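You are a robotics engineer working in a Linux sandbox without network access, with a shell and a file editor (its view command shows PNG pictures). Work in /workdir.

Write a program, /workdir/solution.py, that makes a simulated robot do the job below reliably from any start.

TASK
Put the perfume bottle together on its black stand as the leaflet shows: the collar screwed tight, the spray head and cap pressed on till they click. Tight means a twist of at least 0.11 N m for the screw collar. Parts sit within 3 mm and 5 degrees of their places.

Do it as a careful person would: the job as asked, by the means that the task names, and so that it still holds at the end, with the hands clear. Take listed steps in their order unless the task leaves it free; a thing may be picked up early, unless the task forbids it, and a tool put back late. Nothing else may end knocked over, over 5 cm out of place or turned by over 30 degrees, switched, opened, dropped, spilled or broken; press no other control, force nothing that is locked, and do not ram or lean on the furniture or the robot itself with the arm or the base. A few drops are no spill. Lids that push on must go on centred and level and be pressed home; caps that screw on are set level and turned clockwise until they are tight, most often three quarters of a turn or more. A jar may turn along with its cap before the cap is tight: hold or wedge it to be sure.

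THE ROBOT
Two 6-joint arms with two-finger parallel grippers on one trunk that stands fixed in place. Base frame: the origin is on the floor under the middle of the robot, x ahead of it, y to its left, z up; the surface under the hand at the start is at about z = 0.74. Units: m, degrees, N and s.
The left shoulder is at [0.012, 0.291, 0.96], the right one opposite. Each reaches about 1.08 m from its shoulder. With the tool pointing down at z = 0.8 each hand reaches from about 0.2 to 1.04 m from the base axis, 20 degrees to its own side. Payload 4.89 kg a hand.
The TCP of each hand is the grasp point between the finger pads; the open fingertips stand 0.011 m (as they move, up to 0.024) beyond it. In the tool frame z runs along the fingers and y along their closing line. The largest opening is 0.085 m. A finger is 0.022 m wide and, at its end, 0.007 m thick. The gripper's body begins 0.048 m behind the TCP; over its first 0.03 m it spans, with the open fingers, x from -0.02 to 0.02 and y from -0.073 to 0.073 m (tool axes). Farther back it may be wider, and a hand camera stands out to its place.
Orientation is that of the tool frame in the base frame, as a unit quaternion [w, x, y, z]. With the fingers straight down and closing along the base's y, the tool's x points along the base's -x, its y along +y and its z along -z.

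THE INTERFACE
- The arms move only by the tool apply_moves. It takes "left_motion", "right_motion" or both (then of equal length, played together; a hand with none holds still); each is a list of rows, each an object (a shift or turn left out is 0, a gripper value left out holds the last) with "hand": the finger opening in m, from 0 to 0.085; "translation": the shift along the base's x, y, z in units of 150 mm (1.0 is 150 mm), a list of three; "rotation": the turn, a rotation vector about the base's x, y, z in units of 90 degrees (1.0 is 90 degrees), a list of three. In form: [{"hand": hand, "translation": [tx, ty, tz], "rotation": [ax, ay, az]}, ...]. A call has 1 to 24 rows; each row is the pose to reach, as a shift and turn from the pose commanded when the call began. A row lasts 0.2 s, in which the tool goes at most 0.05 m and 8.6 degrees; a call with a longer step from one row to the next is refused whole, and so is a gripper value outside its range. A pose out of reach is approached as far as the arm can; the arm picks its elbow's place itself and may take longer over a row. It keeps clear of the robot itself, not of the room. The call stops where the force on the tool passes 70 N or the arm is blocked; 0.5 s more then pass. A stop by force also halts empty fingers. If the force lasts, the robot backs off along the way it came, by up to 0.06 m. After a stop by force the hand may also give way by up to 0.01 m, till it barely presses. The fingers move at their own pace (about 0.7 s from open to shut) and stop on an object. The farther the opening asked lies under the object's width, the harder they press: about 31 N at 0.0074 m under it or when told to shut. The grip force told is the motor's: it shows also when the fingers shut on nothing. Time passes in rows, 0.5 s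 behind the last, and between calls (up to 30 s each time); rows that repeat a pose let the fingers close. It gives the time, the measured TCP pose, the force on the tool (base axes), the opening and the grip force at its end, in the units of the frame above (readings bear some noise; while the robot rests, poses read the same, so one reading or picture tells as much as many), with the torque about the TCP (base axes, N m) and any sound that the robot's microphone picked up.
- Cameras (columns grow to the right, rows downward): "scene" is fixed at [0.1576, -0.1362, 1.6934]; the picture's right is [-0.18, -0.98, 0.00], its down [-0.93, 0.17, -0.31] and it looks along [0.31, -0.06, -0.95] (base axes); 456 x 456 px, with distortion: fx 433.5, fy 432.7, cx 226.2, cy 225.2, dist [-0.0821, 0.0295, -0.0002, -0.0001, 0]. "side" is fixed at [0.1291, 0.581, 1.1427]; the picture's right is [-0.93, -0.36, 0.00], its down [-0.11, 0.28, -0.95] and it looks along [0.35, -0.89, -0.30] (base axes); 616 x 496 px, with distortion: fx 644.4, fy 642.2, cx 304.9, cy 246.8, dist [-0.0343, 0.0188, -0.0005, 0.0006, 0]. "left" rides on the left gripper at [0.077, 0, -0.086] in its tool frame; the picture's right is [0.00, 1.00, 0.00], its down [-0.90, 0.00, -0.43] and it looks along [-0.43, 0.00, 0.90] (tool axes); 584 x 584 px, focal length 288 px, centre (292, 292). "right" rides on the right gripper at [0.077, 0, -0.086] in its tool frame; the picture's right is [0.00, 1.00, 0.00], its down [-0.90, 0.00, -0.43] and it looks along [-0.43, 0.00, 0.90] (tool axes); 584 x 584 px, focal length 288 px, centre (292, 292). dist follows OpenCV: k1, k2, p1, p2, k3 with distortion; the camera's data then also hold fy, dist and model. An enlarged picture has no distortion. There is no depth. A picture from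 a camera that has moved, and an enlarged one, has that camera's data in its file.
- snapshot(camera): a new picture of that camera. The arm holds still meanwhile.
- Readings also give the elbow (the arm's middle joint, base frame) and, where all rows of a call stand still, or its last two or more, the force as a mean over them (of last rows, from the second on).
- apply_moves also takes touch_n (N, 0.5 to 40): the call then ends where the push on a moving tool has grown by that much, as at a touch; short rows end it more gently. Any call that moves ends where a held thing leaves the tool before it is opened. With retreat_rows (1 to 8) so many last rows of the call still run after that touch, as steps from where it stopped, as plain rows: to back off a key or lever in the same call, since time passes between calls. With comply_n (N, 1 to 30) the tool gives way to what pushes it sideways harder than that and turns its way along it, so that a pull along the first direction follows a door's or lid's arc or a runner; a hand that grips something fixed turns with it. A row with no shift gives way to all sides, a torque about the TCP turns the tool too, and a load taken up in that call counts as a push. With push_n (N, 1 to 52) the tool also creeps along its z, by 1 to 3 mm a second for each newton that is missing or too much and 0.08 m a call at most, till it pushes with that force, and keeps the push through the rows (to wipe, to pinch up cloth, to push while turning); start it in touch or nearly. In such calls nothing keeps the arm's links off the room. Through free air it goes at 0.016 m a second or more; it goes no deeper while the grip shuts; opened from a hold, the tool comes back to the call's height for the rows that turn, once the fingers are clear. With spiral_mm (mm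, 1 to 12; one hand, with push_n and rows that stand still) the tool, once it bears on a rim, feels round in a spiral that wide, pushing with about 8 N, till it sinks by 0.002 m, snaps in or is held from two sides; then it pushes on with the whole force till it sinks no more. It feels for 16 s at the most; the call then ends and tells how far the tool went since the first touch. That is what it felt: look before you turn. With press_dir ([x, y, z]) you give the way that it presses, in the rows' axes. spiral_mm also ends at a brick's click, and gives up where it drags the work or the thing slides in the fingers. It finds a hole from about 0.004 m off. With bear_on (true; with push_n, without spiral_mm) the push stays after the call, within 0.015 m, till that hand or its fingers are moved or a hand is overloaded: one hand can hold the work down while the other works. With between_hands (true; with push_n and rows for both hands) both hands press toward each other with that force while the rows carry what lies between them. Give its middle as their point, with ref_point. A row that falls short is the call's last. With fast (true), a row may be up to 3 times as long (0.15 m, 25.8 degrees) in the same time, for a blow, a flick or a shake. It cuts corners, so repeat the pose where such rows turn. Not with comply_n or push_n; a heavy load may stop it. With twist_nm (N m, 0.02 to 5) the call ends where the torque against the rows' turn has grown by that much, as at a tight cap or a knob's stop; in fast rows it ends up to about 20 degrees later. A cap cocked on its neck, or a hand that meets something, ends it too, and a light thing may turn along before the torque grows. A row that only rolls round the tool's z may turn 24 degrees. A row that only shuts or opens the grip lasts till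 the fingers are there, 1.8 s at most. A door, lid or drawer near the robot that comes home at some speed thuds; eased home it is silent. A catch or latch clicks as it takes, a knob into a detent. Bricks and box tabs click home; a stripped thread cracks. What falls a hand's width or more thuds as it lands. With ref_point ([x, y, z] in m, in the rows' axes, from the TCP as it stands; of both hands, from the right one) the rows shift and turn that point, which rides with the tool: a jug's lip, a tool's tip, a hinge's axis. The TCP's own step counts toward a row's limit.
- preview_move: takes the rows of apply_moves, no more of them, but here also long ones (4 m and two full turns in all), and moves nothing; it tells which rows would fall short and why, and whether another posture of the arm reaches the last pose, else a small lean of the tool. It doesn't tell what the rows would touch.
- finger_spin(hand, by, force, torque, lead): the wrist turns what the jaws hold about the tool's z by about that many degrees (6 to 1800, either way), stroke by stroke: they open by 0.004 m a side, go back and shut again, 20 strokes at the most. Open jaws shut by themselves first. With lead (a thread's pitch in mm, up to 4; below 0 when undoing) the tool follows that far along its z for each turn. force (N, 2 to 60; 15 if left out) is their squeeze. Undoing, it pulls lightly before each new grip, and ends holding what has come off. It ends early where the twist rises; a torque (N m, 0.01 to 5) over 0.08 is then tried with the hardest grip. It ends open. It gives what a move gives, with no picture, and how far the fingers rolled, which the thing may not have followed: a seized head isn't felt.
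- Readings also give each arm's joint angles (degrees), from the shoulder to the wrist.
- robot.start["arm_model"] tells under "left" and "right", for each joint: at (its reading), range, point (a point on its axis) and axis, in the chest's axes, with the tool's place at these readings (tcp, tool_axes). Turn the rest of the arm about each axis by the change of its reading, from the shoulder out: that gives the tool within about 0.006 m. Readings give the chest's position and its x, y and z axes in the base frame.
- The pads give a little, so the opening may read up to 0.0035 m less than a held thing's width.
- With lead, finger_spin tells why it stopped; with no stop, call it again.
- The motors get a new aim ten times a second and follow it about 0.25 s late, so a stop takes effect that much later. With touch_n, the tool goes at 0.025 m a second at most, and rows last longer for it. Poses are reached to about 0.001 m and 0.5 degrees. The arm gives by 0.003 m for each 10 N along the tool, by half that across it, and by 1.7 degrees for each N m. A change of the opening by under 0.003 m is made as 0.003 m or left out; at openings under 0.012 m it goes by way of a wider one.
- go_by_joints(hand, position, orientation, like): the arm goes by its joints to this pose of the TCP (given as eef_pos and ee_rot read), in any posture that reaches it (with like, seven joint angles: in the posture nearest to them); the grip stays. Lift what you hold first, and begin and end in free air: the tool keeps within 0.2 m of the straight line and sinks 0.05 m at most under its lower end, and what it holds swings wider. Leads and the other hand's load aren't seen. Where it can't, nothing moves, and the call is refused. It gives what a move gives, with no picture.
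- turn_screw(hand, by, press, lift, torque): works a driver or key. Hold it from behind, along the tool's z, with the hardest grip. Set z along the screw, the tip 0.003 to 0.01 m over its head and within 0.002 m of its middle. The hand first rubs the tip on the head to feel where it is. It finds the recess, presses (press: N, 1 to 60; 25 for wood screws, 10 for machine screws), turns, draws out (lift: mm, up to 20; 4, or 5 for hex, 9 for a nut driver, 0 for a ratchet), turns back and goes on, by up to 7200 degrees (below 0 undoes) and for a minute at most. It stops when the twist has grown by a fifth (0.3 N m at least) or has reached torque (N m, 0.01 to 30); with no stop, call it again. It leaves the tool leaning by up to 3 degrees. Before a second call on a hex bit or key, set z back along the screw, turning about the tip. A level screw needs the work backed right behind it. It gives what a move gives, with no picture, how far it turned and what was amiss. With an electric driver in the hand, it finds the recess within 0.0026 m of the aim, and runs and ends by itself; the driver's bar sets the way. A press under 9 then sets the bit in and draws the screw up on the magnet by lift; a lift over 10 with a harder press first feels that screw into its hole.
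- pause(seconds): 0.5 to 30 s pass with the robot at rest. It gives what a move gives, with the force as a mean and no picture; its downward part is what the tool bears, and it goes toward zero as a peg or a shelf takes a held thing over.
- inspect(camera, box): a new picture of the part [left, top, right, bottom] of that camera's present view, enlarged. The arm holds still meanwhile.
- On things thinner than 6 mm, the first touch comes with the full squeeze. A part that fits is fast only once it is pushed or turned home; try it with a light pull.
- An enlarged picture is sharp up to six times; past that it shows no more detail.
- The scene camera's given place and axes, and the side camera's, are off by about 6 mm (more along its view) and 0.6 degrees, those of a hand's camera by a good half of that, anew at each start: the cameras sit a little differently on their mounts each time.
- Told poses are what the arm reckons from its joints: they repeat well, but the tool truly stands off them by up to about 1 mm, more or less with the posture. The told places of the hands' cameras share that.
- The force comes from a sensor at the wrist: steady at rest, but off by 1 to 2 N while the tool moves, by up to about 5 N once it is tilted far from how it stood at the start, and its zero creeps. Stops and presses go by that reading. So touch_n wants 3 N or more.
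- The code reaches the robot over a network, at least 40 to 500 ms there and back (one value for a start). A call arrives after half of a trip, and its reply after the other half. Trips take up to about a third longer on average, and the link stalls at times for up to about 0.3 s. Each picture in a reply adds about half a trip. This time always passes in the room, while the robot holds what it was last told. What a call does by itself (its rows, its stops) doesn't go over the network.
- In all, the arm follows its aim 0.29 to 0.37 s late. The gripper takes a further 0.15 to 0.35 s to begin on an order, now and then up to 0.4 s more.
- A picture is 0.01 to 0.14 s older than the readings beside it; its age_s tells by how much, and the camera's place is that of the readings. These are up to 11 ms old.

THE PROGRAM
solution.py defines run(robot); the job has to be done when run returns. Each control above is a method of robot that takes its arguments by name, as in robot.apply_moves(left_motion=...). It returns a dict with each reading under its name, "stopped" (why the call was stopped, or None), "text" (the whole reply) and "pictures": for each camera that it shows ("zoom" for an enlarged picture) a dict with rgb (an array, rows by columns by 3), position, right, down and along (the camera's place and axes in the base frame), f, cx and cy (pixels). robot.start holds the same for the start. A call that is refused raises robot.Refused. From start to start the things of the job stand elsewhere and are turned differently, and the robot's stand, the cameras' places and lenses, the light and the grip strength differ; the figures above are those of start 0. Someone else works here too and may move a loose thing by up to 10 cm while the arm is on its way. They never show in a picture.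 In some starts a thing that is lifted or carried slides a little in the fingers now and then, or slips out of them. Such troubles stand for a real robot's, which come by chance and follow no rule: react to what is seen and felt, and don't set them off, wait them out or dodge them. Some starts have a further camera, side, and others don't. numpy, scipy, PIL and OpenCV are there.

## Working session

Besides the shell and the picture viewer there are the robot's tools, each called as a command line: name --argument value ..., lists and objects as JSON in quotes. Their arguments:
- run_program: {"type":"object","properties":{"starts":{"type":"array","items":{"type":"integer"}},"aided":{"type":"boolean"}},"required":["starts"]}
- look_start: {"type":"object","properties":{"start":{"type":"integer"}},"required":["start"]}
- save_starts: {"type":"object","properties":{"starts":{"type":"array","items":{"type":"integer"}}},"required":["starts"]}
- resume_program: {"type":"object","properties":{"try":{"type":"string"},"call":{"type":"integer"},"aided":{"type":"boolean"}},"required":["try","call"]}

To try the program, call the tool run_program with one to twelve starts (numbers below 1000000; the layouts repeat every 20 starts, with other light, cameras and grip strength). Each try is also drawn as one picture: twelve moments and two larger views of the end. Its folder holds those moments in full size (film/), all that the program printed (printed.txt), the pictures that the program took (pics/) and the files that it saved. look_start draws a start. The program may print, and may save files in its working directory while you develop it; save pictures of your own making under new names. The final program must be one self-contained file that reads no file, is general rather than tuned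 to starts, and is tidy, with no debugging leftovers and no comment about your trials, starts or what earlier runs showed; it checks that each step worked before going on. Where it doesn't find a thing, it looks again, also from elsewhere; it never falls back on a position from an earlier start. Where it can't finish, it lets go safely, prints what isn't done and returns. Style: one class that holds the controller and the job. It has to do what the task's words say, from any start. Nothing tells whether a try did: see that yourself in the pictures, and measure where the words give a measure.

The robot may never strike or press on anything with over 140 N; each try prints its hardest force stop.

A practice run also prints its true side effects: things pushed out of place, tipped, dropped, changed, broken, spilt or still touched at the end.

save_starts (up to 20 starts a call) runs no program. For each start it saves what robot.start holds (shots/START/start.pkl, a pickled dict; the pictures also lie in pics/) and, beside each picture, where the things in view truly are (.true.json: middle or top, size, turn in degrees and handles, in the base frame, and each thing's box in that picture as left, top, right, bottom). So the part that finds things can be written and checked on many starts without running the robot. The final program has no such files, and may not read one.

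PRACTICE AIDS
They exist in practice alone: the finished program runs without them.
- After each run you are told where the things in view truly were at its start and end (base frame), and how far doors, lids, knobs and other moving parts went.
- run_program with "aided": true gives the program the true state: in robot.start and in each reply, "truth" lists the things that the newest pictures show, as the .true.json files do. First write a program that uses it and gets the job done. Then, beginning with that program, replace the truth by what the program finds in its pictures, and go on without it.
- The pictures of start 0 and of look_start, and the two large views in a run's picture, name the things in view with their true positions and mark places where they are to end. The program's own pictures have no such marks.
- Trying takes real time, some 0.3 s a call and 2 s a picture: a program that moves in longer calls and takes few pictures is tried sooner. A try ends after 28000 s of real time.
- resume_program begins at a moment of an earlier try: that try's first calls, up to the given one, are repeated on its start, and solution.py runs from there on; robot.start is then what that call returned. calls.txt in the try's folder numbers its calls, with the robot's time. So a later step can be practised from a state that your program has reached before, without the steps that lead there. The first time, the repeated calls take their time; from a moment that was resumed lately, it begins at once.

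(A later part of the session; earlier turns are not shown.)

View /tmp/a.png

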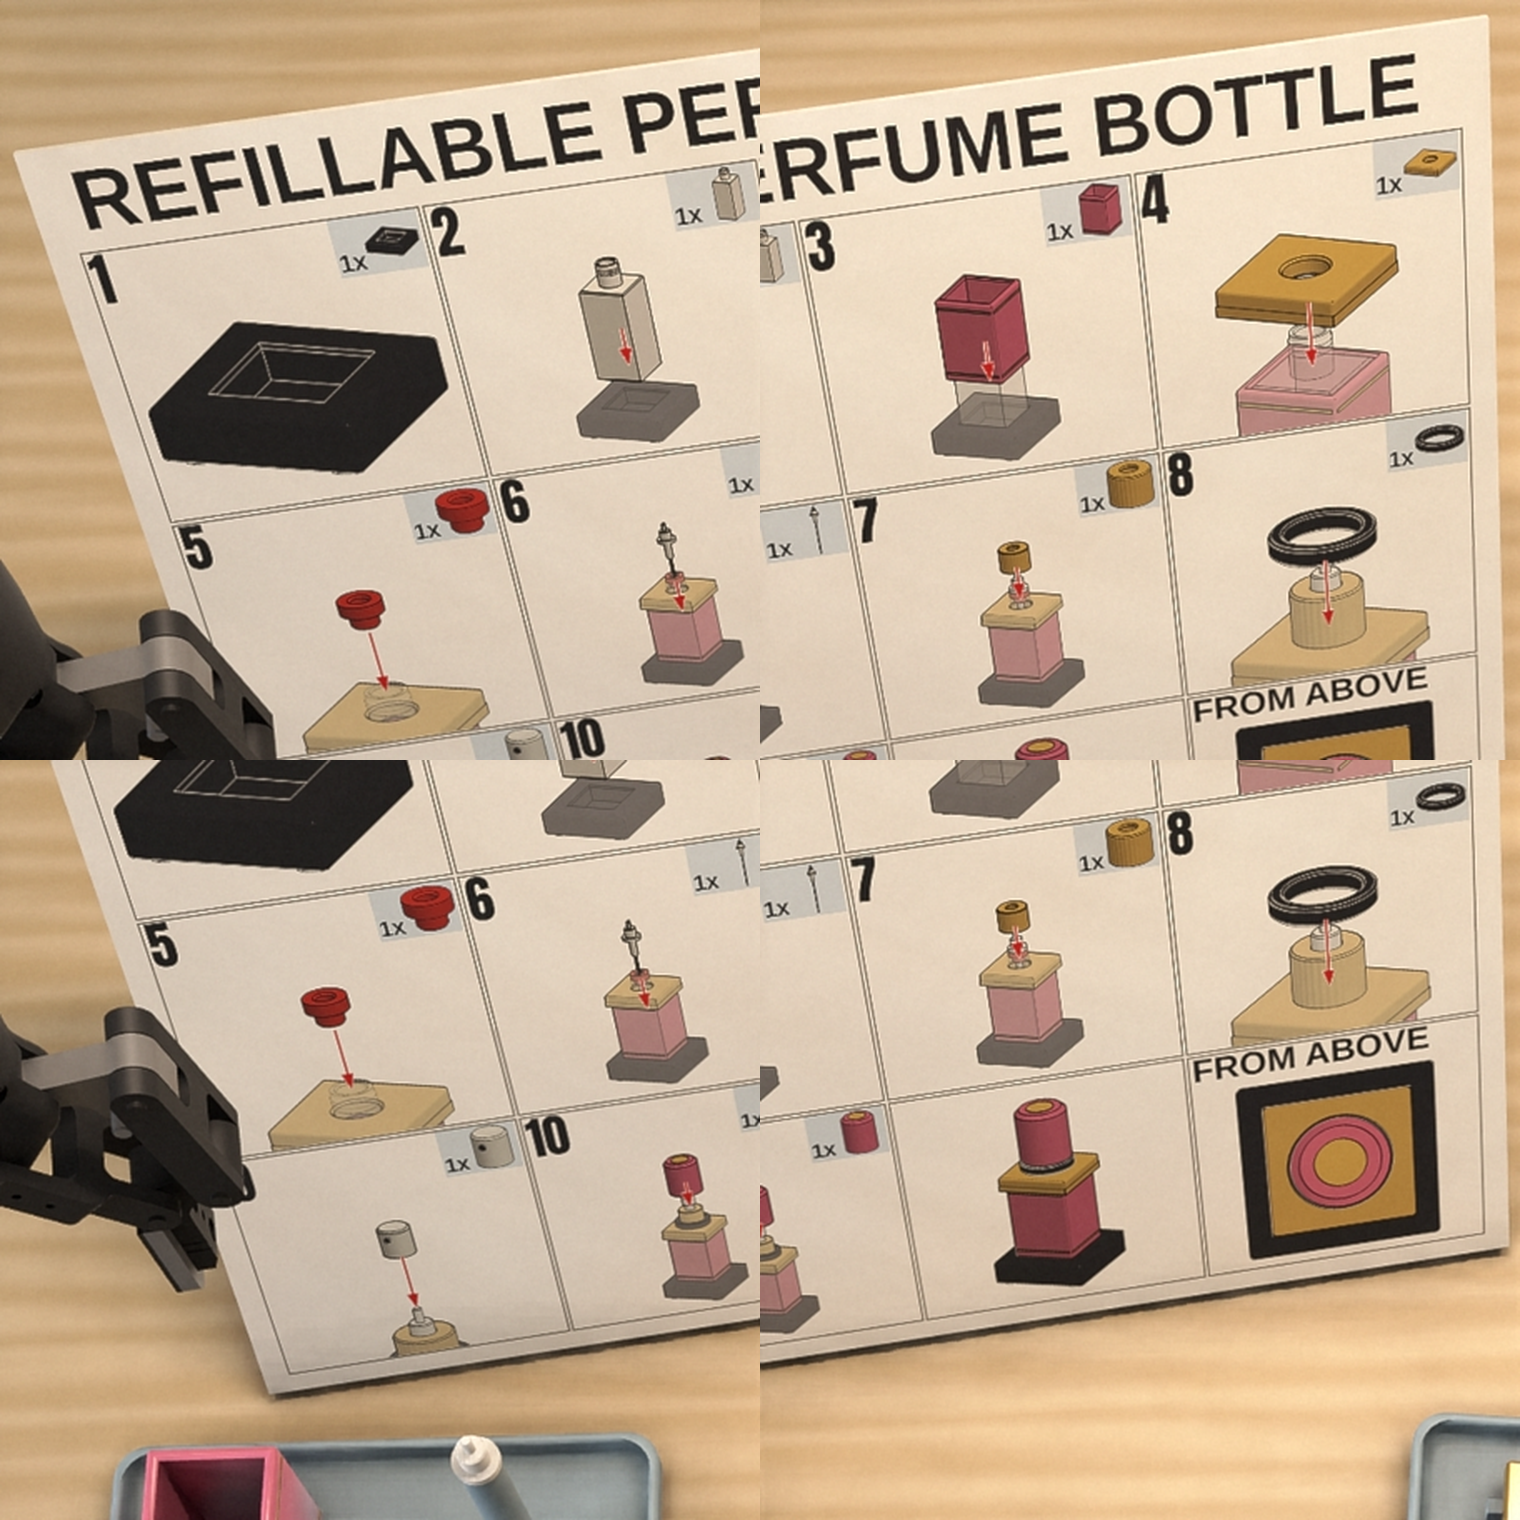

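View /tmp/b.png

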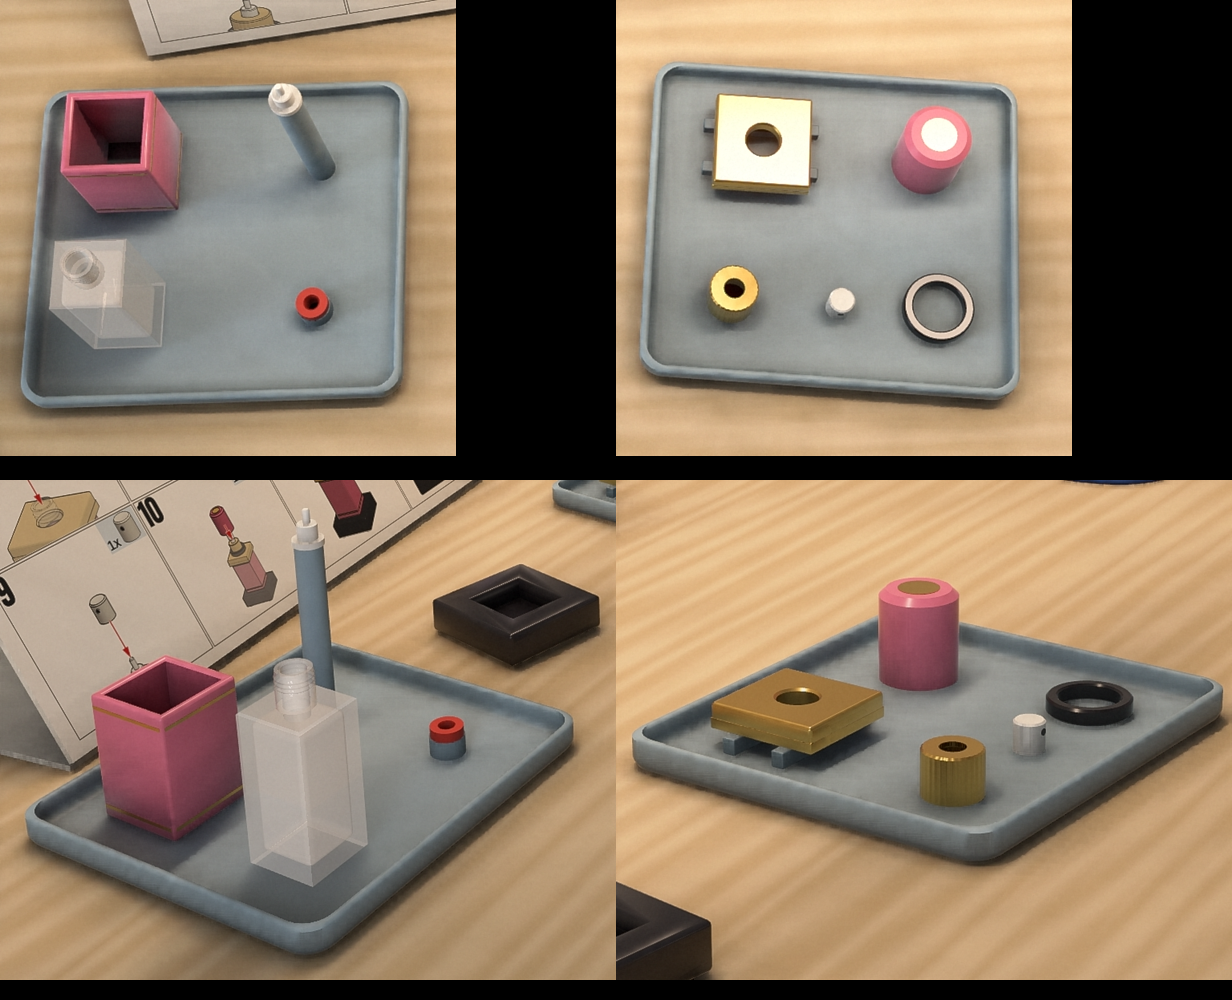

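```bash
cd /workdir; python3 -c "
from PIL import Image
import pickle, json, numpy as np
W=Image.new('RGB',(456*4,456*3))
for i in range(12):
    s=pickle.load(open(f'shots/{i}/start.pkl','rb'))
    W.paste(Image.fromarray(s['pictures']['scene']['rgb']).resize((456,456)),((i%4)*456,(i//4)*456))
W.save('/tmp/a.png')
W=Image.new('RGB',(456*4,456*2))
for i in range(8):
    s=pickle.load(open(f'shots/{i+12}/start.pkl','rb'))
    W.paste(Image.fromarray(s['pictures']['scene']['rgb']).resize((456,456)),((i%4)*456,(i//4)*456))
W.save('/tmp/b.png')
for i in range(20):
    s=pickle.load(open(f'shots/{i}/start.pkl','rb'))
    print(i, list(s['pictures'].keys()), [ (p['rgb'].shape[:2], round(p['f'])) for p in s['pictures'].values()], s['left_eef_pos'], s['right_eef_pos'], s['pictures']['scene']['position'], s['chest position'])
    t=json.load(open(f'shots/{i}/pics/000_scene.true.json'))['things']
    print('    ', '; '.join(f\"{x['name'].split()[-1]} {x['centre']} {x['yaw']}\" for x in t if x['name'] in ('perfume stand','bottle tray','trim tray','perfume leaflet')), len(t))
"
```

```text
0 ['scene', 'right', 'left', 'side'] [((456, 456), 434), ((584, 584), 288), ((584, 584), 288), ((496, 616), 644)] [0.5525, 0.0935, 0.994] [0.526, -0.3645, 1.0675] [ 0.1576 -0.1362  1.6934] [-0.0002, -0.0001, 0.9601]
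     stand [0.501, -0.118, 0.75] -111.0; tray [0.516, 0.057, 0.787] -98.0; leaflet [0.723, -0.124, 0.873] -90.0; tray [0.461, -0.358, 0.747] -104.0 13
1 ['scene', 'right', 'left', 'side'] [((456, 456), 380), ((584, 584), 288), ((584, 584), 288), ((496, 616), 625)] [0.5604, 0.0063, 1.0543] [0.4736, -0.4573, 1.0013] [ 0.3293 -0.1328  1.741 ] [0.0, 0.0, 0.9598]
     stand [0.528, -0.147, 0.75] -102.0; tray [0.524, -0.325, 0.747] -87.0; tray [0.566, 0.066, 0.787] -82.0; leaflet [0.775, -0.156, 0.873] -96.0 15
2 ['scene', 'right', 'left', 'side'] [((456, 456), 409), ((584, 584), 288), ((584, 584), 288), ((496, 616), 644)] [0.5383, 0.1568, 1.0899] [0.5787, -0.3066, 1.0525] [ 0.2444 -0.1178  1.6999] [0.0002, 0.0, 0.96]
     stand [0.579, -0.009, 0.75] -94.0; tray [0.604, -0.169, 0.747] -88.0; tray [0.593, 0.223, 0.787] -100.0; leaflet [0.815, 0.079, 0.873] -87.0 14
3 ['scene', 'right', 'left', 'side'] [((456, 456), 409), ((584, 584), 288), ((584, 584), 288), ((496, 616), 644)] [0.5546, 0.082, 1.0289] [0.514, -0.3679, 1.0633] [ 0.1183 -0.2431  1.6466] [0.0001, 0.0, 0.9599]
     stand [0.501, -0.076, 0.75] -96.0; leaflet [0.695, -0.004, 0.873] -90.0; tray [0.46, 0.133, 0.787] -88.0; tray [0.491, -0.281, 0.747] -83.0 13
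4 ['scene', 'right', 'left', 'side'] [((456, 456), 365), ((584, 584), 288), ((584, 584), 288), ((496, 616), 596)] [0.7101, 0.2605, 1.0004] [0.6904, -0.3783, 1.0723] [ 0.2936 -0.1627  1.7501] [0.0001, 0.0001, 0.9601]
     stand [0.585, -0.083, 0.75] -62.0; tray [0.574, 0.187, 0.787] -82.0; leaflet [0.783, -0.057, 0.873] -91.0; tray [0.552, -0.247, 0.747] -95.0 16
5 ['scene', 'right', 'left', 'side'] [((456, 456), 392), ((584, 584), 288), ((584, 584), 288), ((496, 616), 644)] [0.5362, 0.3292, 1.029] [0.5343, -0.1686, 1.0315] [ 0.5885 -0.0486  1.7484] [-0.0, 0.0, 0.9599]
     stand [0.611, 0.069, 0.75] -97.0; tray [0.589, 0.261, 0.787] -76.0; tray [0.624, -0.149, 0.747] -84.0; leaflet [0.836, 0.09, 0.873] -86.0 13
6 ['scene', 'right', 'left', 'side'] [((456, 456), 409), ((584, 584), 288), ((584, 584), 288), ((496, 616), 622)] [0.5845, 0.2787, 1.0584] [0.6524, -0.2963, 1.0731] [ 0.2739 -0.0213  1.767 ] [0.0001, 0.0, 0.9601]
     stand [0.536, 0.056, 0.75] -66.0; leaflet [0.709, 0.2, 0.873] -84.0; tray [0.466, 0.25, 0.787] -80.0; tray [0.519, -0.141, 0.747] -83.0 16
7 ['scene', 'right', 'left', 'side'] [((456, 456), 399), ((584, 584), 288), ((584, 584), 288), ((496, 616), 644)] [0.5811, 0.2309, 1.0878] [0.6318, -0.2672, 0.9863] [0.2846 0.154  1.6849] [0.0001, 0.0, 0.9599]
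     stand [0.512, 0.025, 0.75] -114.0; tray [0.529, -0.154, 0.747] -85.0; tray [0.524, 0.253, 0.787] -83.0; leaflet [0.759, 0.062, 0.873] -85.0 16
8 ['scene', 'right', 'left', 'side'] [((456, 456), 414), ((584, 584), 288), ((584, 584), 288), ((496, 616), 644)] [0.5386, 0.2833, 0.9905] [0.6805, -0.3426, 1.0112] [2.158e-01 1.300e-03 1.702e+00] [0.0, -0.0001, 0.9601]
     stand [0.611, -0.001, 0.75] -58.0; tray [0.546, 0.257, 0.787] -86.0; tray [0.581, -0.19, 0.747] -84.0; leaflet [0.79, 0.098, 0.873] -81.0 16
9 ['scene', 'right', 'left', 'side'] [((456, 456), 405), ((584, 584), 288), ((584, 584), 288), ((496, 616), 609)] [0.5243, 0.1971, 1.0219] [0.6641, -0.2364, 0.9815] [ 0.2624 -0.0285  1.7344] [-0.0001, -0.0001, 0.9603]
     stand [0.544, 0.048, 0.75] -70.0; tray [0.522, 0.207, 0.787] -92.0; tray [0.496, -0.196, 0.747] -97.0; leaflet [0.742, 0.016, 0.873] -93.0 16
10 ['scene', 'right', 'left', 'side'] [((456, 456), 360), ((584, 584), 288), ((584, 584), 288), ((496, 616), 644)] [0.5481, 0.1179, 1.0618] [0.5552, -0.338, 0.9922] [ 0.3395 -0.0785  1.7328] [-0.0002, 0.0, 0.9601]
     stand [0.586, -0.083, 0.75] -75.0; tray [0.553, -0.266, 0.747] -98.0; tray [0.554, 0.131, 0.787] -86.0; leaflet [0.778, -0.007, 0.873] -91.0 16
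11 ['scene', 'right', 'left', 'side'] [((456, 456), 392), ((584, 584), 288), ((584, 584), 288), ((496, 616), 598)] [0.6256, 0.3292, 1.0342] [0.5357, -0.1633, 1.0412] [0.1716 0.2605 1.7108] [0.0, -0.0, 0.9601]
     stand [0.465, 0.042, 0.75] -94.0; tray [0.474, -0.145, 0.747] -92.0; tray [0.474, 0.255, 0.787] -94.0; leaflet [0.691, 0.077, 0.873] -91.0 14
12 ['scene', 'right', 'left', 'side'] [((456, 456), 353), ((584, 584), 288), ((584, 584), 288), ((496, 616), 635)] [0.6618, 0.3454, 1.076] [0.6528, -0.2707, 1.0642] [ 0.3862 -0.1545  1.7798] [-0.0, 0.0001, 0.9599]
     stand [0.484, 0.005, 0.75] -115.0; leaflet [0.662, 0.028, 0.873] -90.0; tray [0.423, -0.185, 0.747] -103.0; tray [0.436, 0.23, 0.787] -90.0 16
13 ['scene', 'right', 'left', 'side'] [((456, 456), 564), ((584, 584), 288), ((584, 584), 288), ((496, 616), 592)] [0.7091, 0.3022, 1.0267] [0.501, -0.25, 1.0904] [0.4508 0.1134 2.1292] [0.0001, 0.0002, 0.9599]
     stand [0.518, -0.019, 0.75] -91.0; tray [0.569, 0.179, 0.787] -95.0; tray [0.508, -0.186, 0.747] -99.0; leaflet [0.757, -0.007, 0.873] -95.0 13
14 ['scene', 'right', 'left', 'side'] [((456, 456), 380), ((584, 584), 288), ((584, 584), 288), ((496, 616), 602)] [0.556, 0.2999, 0.9931] [0.6442, -0.2734, 1.0657] [ 0.336  -0.053   1.6818] [-0.0001, -0.0, 0.96]
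     stand [0.61, 0.033, 0.75] -69.0; tray [0.652, 0.226, 0.787] -107.0; tray [0.601, -0.193, 0.747] -99.0; leaflet [0.847, -0.009, 0.873] -99.0 14
15 ['scene', 'right', 'left', 'side'] [((456, 456), 391), ((584, 584), 288), ((584, 584), 288), ((496, 616), 644)] [0.6491, 0.237, 1.0204] [0.5341, -0.3148, 1.0584] [ 0.2711 -0.1295  1.7304] [-0.0001, 0.0, 0.9601]
     stand [0.585, -0.028, 0.75] -119.0; leaflet [0.779, 0.068, 0.873] -80.0; tray [0.539, 0.164, 0.787] -81.0; tray [0.573, -0.233, 0.747] -88.0 13
16 ['scene', 'right', 'left', 'side'] [((456, 456), 364), ((584, 584), 288), ((584, 584), 288), ((496, 616), 644)] [0.557, 0.3106, 1.0906] [0.5377, -0.159, 1.0686] [0.1239 0.1347 1.6538] [-0.0, -0.0001, 0.9601]
     stand [0.482, 0.047, 0.75] -78.0; tray [0.519, -0.183, 0.747] -93.0; tray [0.511, 0.242, 0.787] -83.0; leaflet [0.733, 0.061, 0.873] -90.0 13
17 ['scene', 'right', 'left', 'side'] [((456, 456), 390), ((584, 584), 288), ((584, 584), 288), ((496, 616), 644)] [0.5543, 0.3072, 0.9936] [0.6602, -0.3055, 1.0706] [0.2779 0.0043 1.709 ] [0.0, 0.0, 0.96]
     stand [0.611, 0.013, 0.75] -72.0; tray [0.571, 0.257, 0.787] -88.0; leaflet [0.811, 0.112, 0.873] -88.0; tray [0.612, -0.156, 0.747] -91.0 16
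18 ['scene', 'right', 'left', 'side'] [((456, 456), 372), ((584, 584), 288), ((584, 584), 288), ((496, 616), 644)] [0.5716, 0.309, 1.0056] [0.6504, -0.2681, 1.0534] [ 0.1056 -0.0928  1.7097] [0.0002, -0.0001, 0.9601]
     stand [0.407, 0.065, 0.75] -70.0; tray [0.439, 0.233, 0.787] -91.0; leaflet [0.65, 0.03, 0.873] -90.0; tray [0.426, -0.184, 0.747] -86.0 16
19 ['scene', 'right', 'left', 'side'] [((456, 456), 437), ((584, 584), 288), ((584, 584), 288), ((496, 616), 632)] [0.5821, 0.1994, 1.0627] [0.6056, -0.1971, 1.0769] [0.8302 0.0601 1.7005] [-0.0, 0.0, 0.9601]
     stand [0.721, 0.026, 0.75] -121.0; tray [0.712, 0.252, 0.787] -102.0; tray [0.679, -0.136, 0.747] -87.0; leaflet [0.933, 0.074, 0.873] -96.0 13
```

View /tmp/a.png

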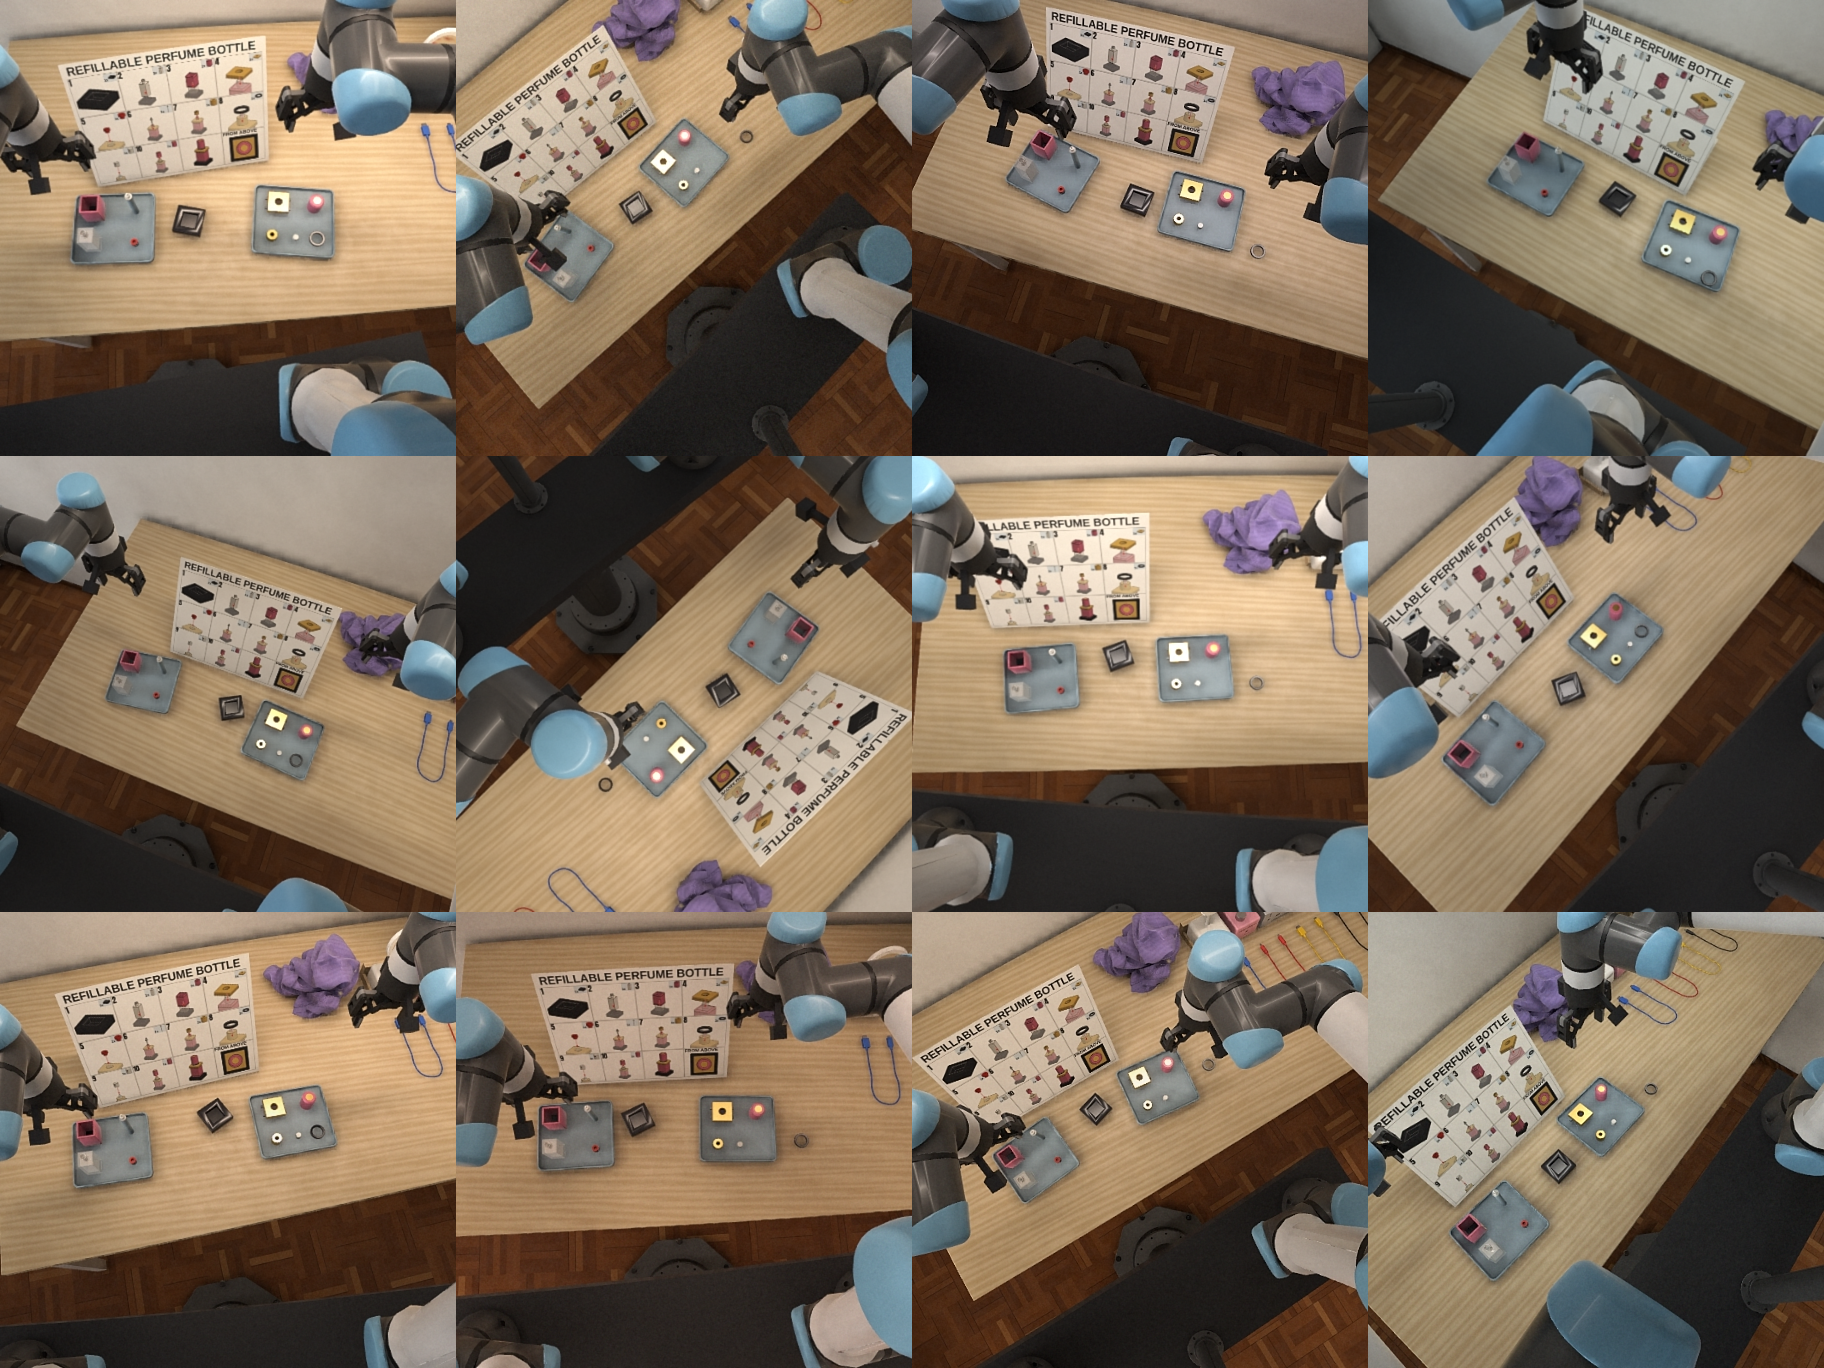

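View /tmp/b.png

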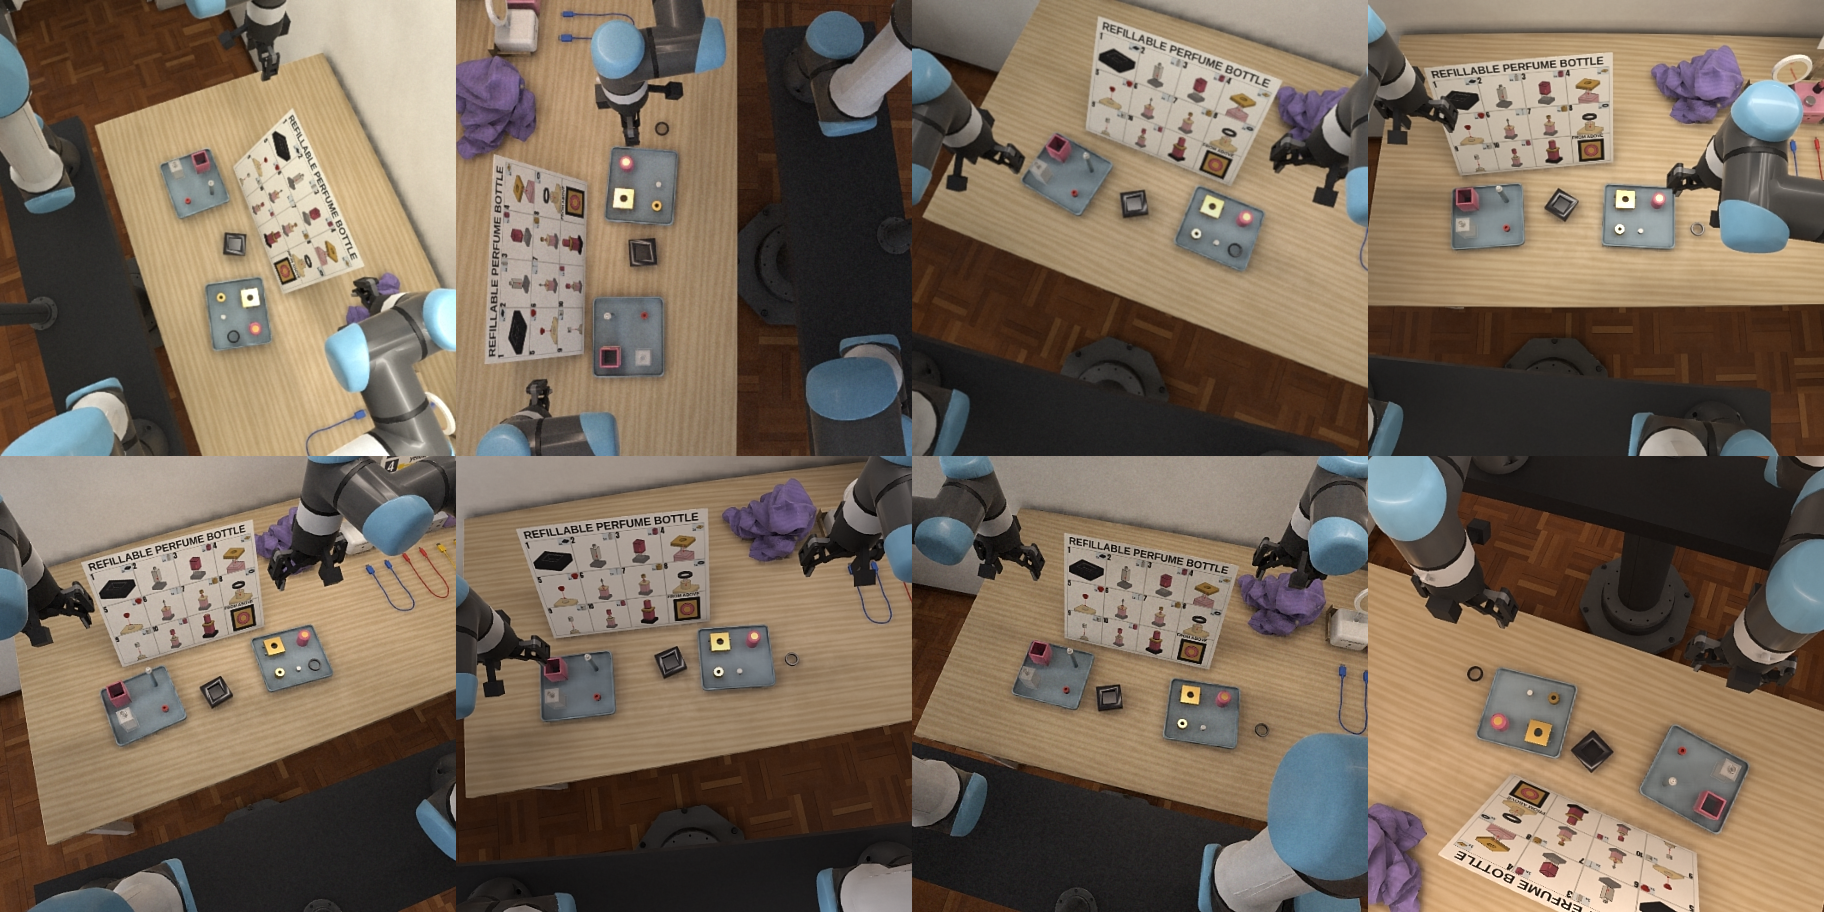

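```bash
cd /workdir; cat > /tmp/a.py <<'EOF'
import pickle, json, numpy as np, glob
for i in range(20):
    T={}
    for f in glob.glob(f'shots/{i}/pics/*.true.json'):
        for x in json.load(open(f))['things']: T[x['name']]=x
    def rel(n,t):
        a=np.radians(T[t]['yaw']); d=np.array(T[n]['centre'][:2])-T[t]['centre'][:2]
        return f"{n.split()[-1]} ({1000*(d[0]*np.cos(a)+d[1]*np.sin(a)):.0f},{1000*(-d[0]*np.sin(a)+d[1]*np.cos(a)):.0f},{T[n]['yaw']-T[t]['yaw']:.0f})"
    print(i, *[rel(n,'bottle tray') for n in ('glass flask','lacquer sleeve','neck seal','pump with its dip tube')], '|', *[rel(n,'trim tray') for n in ('square shoulder plate','neck band','screw collar','spray head','round perfume cap')], rel('perfume stand','perfume leaflet'), rel('bottle tray','perfume leaflet'), rel('trim tray','perfume leaflet'))
    if i==0: S={n:(x['size'],x['foot_top_z']) for n,x in T.items()}
    for n,x in T.items():
        if n in S and S[n]!=(x['size'],x['foot_top_z']): print('   diff',n,x['size'],x['foot_top_z'],x['tilt'])
    if i==4: print([ (n,x['centre'],x['size']) for n,x in T.items() if n not in S])
print(S)
EOF
python3 /tmp/a.py
```

```text
0 flask (-45,-39,0) sleeve (-45,39,0) seal (50,-38,0) tube (50,39,0) | plate (-38,40,0) band (55,-41,0) collar (-50,-42,0) head (4,-42,0) cap (48,40,0) stand (-6,-222,-21) tray (-181,-207,-8) tray (234,-262,-14)
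1 flask (-45,-38,0) sleeve (-46,40,0) seal (50,-37,0) tube (49,41,0) | plate (-38,40,0) band (168,-80,-63) collar (-49,-42,0) head (5,-42,0) cap (48,40,0) stand (17,-247,-6) tray (-199,-231,14) tray (194,-232,9)
   diff neck band [0.036, 0.036, 0.007] [0.74, 0.747] 0
2 flask (-45,-38,0) sleeve (-45,40,0) seal (51,-39,0) tube (51,39,0) | plate (-39,39,0) band (155,-64,-83) collar (-51,-42,0) head (5,-42,0) cap (47,39,0) stand (76,-240,-7) tray (-155,-214,-13) tray (237,-224,-1)
   diff neck band [0.036, 0.036, 0.007] [0.74, 0.747] 0
3 flask (-45,-37,0) sleeve (-45,41,0) seal (50,-39,0) tube (50,39,0) | plate (-38,40,0) band (63,-60,85) collar (-51,-42,0) head (5,-42,0) cap (47,41,0) stand (72,-194,-6) tray (-137,-235,2) tray (277,-204,7)
4 flask (-45,-38,0) sleeve (-45,40,0) seal (50,-38,0) tube (50,40,0) | plate (-39,39,0) band (56,-40,0) collar (-49,-42,0) head (6,-43,0) cap (48,40,0) stand (29,-198,29) tray (-240,-213,9) tray (194,-228,-4)Traceback (most recent call last):
  File "/tmp/a.py", line 13, in <module>
    if i==4: print([ (n,x['centre'],x['size']) for n,x in T.items() if n not in S])
                                    ~^^^^^^^^
KeyError: 'size'
```

look_start --start 1

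```text
t: 0.0
left_eef_pos: [0.5604, 0.0063, 1.0543]
left_ee_rot: [0.0, 0.0, 1.0, 0.0]
left_force: [0.0, 0.0, 0.0]
left_moment: [0.0, 0.0, 0.0]
left_opening: 0.0851
left_gripper_force: 0.1
left_joint angles: [27.7, 20.4, 0.0, 78.6, 99.0, 90.0, 27.7]
left_elbow: [0.188, 0.345, 1.3579]
right_eef_pos: [0.4736, -0.4573, 1.0013]
right_ee_rot: [0.0, 0.0, 1.0, 0.0]
right_force: [0.0, 0.0, 0.0]
right_moment: [0.0, 0.0, 0.0]
right_opening: 0.0851
right_gripper_force: 0.1
right_joint angles: [-24.0, -10.2, 0.0, 120.3, 110.2, 90.0, -24.0]
right_elbow: [-0.0059, -0.3831, 1.378]
chest position: [0.0, 0.0, 0.9598]
chest axes: [[1.0, 0.0002, 0.0], [-0.0002, 1.0, 0.0], [0.0, 0.0, 1.0]]
pictures: runs/003_start1/pics/000_scene.png, runs/003_start1/pics/000_right.png, runs/003_start1/pics/000_left.png, runs/003_start1/pics/000_side.png
```

```bash
cd /workdir; sed -i 's/print(\[ (n,x\[.centre.\],x\[.size.\]) for/print([ (n,x) for/' /tmp/a.py; python3 /tmp/a.py
```

```text
0 flask (-45,-39,0) sleeve (-45,39,0) seal (50,-38,0) tube (50,39,0) | plate (-38,40,0) band (55,-41,0) collar (-50,-42,0) head (4,-42,0) cap (48,40,0) stand (-6,-222,-21) tray (-181,-207,-8) tray (234,-262,-14)
1 flask (-45,-38,0) sleeve (-46,40,0) seal (50,-37,0) tube (49,41,0) | plate (-38,40,0) band (168,-80,-63) collar (-49,-42,0) head (5,-42,0) cap (48,40,0) stand (17,-247,-6) tray (-199,-231,14) tray (194,-232,9)
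   diff neck band [0.036, 0.036, 0.007] [0.74, 0.747] 0
2 flask (-45,-38,0) sleeve (-45,40,0) seal (51,-39,0) tube (51,39,0) | plate (-39,39,0) band (155,-64,-83) collar (-51,-42,0) head (5,-42,0) cap (47,39,0) stand (76,-240,-7) tray (-155,-214,-13) tray (237,-224,-1)
   diff neck band [0.036, 0.036, 0.007] [0.74, 0.747] 0
3 flask (-45,-37,0) sleeve (-45,41,0) seal (50,-39,0) tube (50,39,0) | plate (-38,40,0) band (63,-60,85) collar (-51,-42,0) head (5,-42,0) cap (47,41,0) stand (72,-194,-6) tray (-137,-235,2) tray (277,-204,7)
4 flask (-45,-38,0) sleeve (-45,40,0) seal (50,-38,0) tube (50,40,0) | plate (-39,39,0) band (56,-40,0) collar (-49,-42,0) head (6,-43,0) cap (48,40,0) stand (29,-198,29) tray (-240,-213,9) tray (194,-228,-4)
[('purple pyjama top', {'name': 'purple pyjama top', 'centre': [0.935, -0.445, 0.784], 'corners': [[0.85, -0.344, 0.742], [0.871, -0.521, 0.801], [1.024, -0.517, 0.743], [1.0, -0.298, 0.747]], 'top_z': 0.884, 'own_corners': [[1.029, -0.438, 0.743], [0.924, -0.464, 0.742], [1.016, -0.317, 0.752], [1.003, -0.506, 0.741]], 'lies_open': 0.12, 'neck': [0.825, -0.413, 0.744]}), ('blue plug', {'name': 'blue plug', 'centre': [0.756, -0.628, 0.745], 'size': [0.018, 0.01, 0.045], 'yaw': -90.0, 'tilt': 90, 'foot_top_z': [0.74, 0.749]}), ('lit mirror', {'name': 'lit mirror', 'centre': [0.88, -0.634, 0.845], 'size': [0.098, 0.1, 0.209], 'yaw': -90.0, 'tilt': 0, 'foot_top_z': [0.74, 0.949]})]
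5 flask (-45,-38,0) sleeve (-45,39,0) seal (50,-38,0) tube (50,40,0) | plate (-38,39,0) band (160,-33,47) collar (-50,-43,0) head (5,-43,0) cap (47,40,0) stand (5,-226,-11) tray (-188,-234,10) tray (224,-228,2)
   diff neck band [0.036, 0.036, 0.007] [0.74, 0.747] 0
6 flask (-45,-38,0) sleeve (-45,40,0) seal (50,-38,0) tube (51,40,0) | plate (-38,41,0) band (158,-47,138) collar (-50,-41,0) head (4,-42,0) cap (47,41,0) stand (125,-187,18) tray (-75,-236,4) tray (319,-225,1)
   diff neck band [0.036, 0.036, 0.007] [0.74, 0.747] 0
7 flask (-46,-38,0) sleeve (-45,41,0) seal (50,-38,0) tube (49,40,0) | plate (-39,41,0) band (55,-39,0) collar (-50,-42,0) head (5,-42,0) cap (48,41,0) stand (15,-249,-29) tray (-211,-217,2) tray (195,-248,0)
8 flask (-45,-38,0) sleeve (-44,40,0) seal (49,-39,0) tube (51,40,0) | plate (-38,40,0) band (55,-40,0) collar (-51,-42,0) head (5,-42,0) cap (48,40,0) stand (70,-192,23) tray (-195,-216,-5) tray (252,-251,-3)
9 flask (-46,-38,0) sleeve (-45,40,0) seal (49,-38,0) tube (50,40,0) | plate (-38,40,0) band (162,-29,105) collar (-50,-42,0) head (5,-43,0) cap (47,40,0) stand (-22,-199,23) tray (-179,-230,1) tray (225,-235,-4)
   diff neck band [0.036, 0.036, 0.007] [0.74, 0.747] 0
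10 flask (-45,-38,0) sleeve (-45,40,0) seal (50,-38,0) tube (50,41,0) | plate (-38,40,0) band (161,0,17) collar (-50,-42,0) head (5,-42,0) cap (48,41,0) stand (79,-191,16) tray (-134,-226,5) tray (263,-220,-7)
   diff neck band [0.036, 0.036, 0.007] [0.74, 0.747] 0
11 flask (-45,-38,0) sleeve (-45,40,0) seal (50,-39,0) tube (50,40,0) | plate (-38,41,0) band (160,-51,-75) collar (-51,-42,0) head (4,-42,0) cap (48,41,0) stand (39,-225,-3) tray (-174,-220,-3) tray (226,-213,-1)
   diff neck band [0.036, 0.036, 0.007] [0.74, 0.747] 0
12 flask (-45,-39,0) sleeve (-45,39,0) seal (50,-38,0) tube (50,40,0) | plate (-38,39,0) band (64,-22,70) collar (-50,-43,0) head (6,-43,0) cap (48,40,0) stand (23,-178,-25) tray (-202,-226,0) tray (213,-239,-13)
13 flask (-45,-38,0) sleeve (-45,40,0) seal (50,-38,0) tube (50,40,0) | plate (-38,41,0) band (151,-40,254) collar (-50,-41,0) head (5,-42,0) cap (48,40,0) stand (33,-237,4) tray (-169,-203,0) tray (200,-232,-4)
   diff neck band [0.036, 0.036, 0.007] [0.74, 0.747] 0
14 flask (-45,-38,0) sleeve (-45,41,0) seal (50,-38,0) tube (50,40,0) | plate (-38,41,0) band (55,-40,0) collar (-50,-41,0) head (5,-42,0) cap (48,40,0) stand (-4,-241,30) tray (-202,-229,-8) tray (220,-214,0)
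15 flask (-45,-39,0) sleeve (-45,40,0) seal (51,-38,0) tube (50,40,0) | plate (-38,39,0) band (156,-26,-41) collar (-51,-42,0) head (5,-42,0) cap (47,39,0) stand (61,-208,-39) tray (-136,-220,-1) tray (261,-255,-8)
   diff neck band [0.036, 0.036, 0.007] [0.74, 0.747] 0
16 flask (-46,-38,0) sleeve (-44,41,0) seal (50,-38,0) tube (50,40,0) | plate (-38,40,0) band (55,-39,0) collar (-50,-43,0) head (5,-42,0) cap (48,41,0) stand (14,-251,12) tray (-181,-222,7) tray (244,-214,-3)
17 flask (-45,-38,0) sleeve (-46,40,0) seal (50,-38,0) tube (49,39,0) | plate (-38,40,0) band (148,-15,-55) collar (-49,-42,0) head (6,-42,0) cap (48,40,0) stand (92,-203,16) tray (-153,-235,0) tray (261,-208,-3)
   diff neck band [0.036, 0.036, 0.007] [0.74, 0.747] 0
18 flask (-45,-39,0) sleeve (-46,39,0) seal (50,-38,0) tube (49,40,0) | plate (-38,40,0) band (160,-20,-23) collar (-49,-43,0) head (5,-42,0) cap (48,40,0) stand (-35,-243,20) tray (-203,-211,-1) tray (214,-224,4)
   diff neck band [0.036, 0.036, 0.007] [0.74, 0.747] 0
19 flask (-45,-37,0) sleeve (-45,40,0) seal (50,-37,0) tube (50,40,0) | plate (-37,40,0) band (142,-58,-90) collar (-49,-42,0) head (6,-42,0) cap (48,40,0) stand (70,-206,-25) tray (-154,-238,-6) tray (235,-231,9)
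   diff neck band [0.036, 0.036, 0.007] [0.74, 0.747] 0
{'perfume stand': ([0.066, 0.066, 0.02], [0.74, 0.76]), 'glass flask': ([0.034, 0.034, 0.089], [0.744, 0.833]), 'lacquer sleeve': ([0.043, 0.043, 0.06], [0.744, 0.804]), 'square shoulder plate': ([0.05, 0.05, 0.011], [0.751, 0.762]), 'neck seal': ([0.016, 0.016, 0.011], [0.747, 0.758]), 'pump with its dip tube': ([0.016, 0.016, 0.102], [0.75, 0.852]), 'neck band': ([0.036, 0.036, 0.007], [0.744, 0.751]), 'screw collar': ([0.025, 0.025, 0.019], [0.744, 0.763]), 'spray head': ([0.013, 0.013, 0.013], [0.744, 0.757]), 'round perfume cap': ([0.034, 0.034, 0.04], [0.744, 0.784]), 'bottle tray': ([0.19, 0.17, 0.094], [0.74, 0.834]), 'perfume leaflet': ([0.42, 0.193, 0.265], [0.74, 1.005]), 'trim tray': ([0.19, 0.17, 0.014], [0.74, 0.754])}
```

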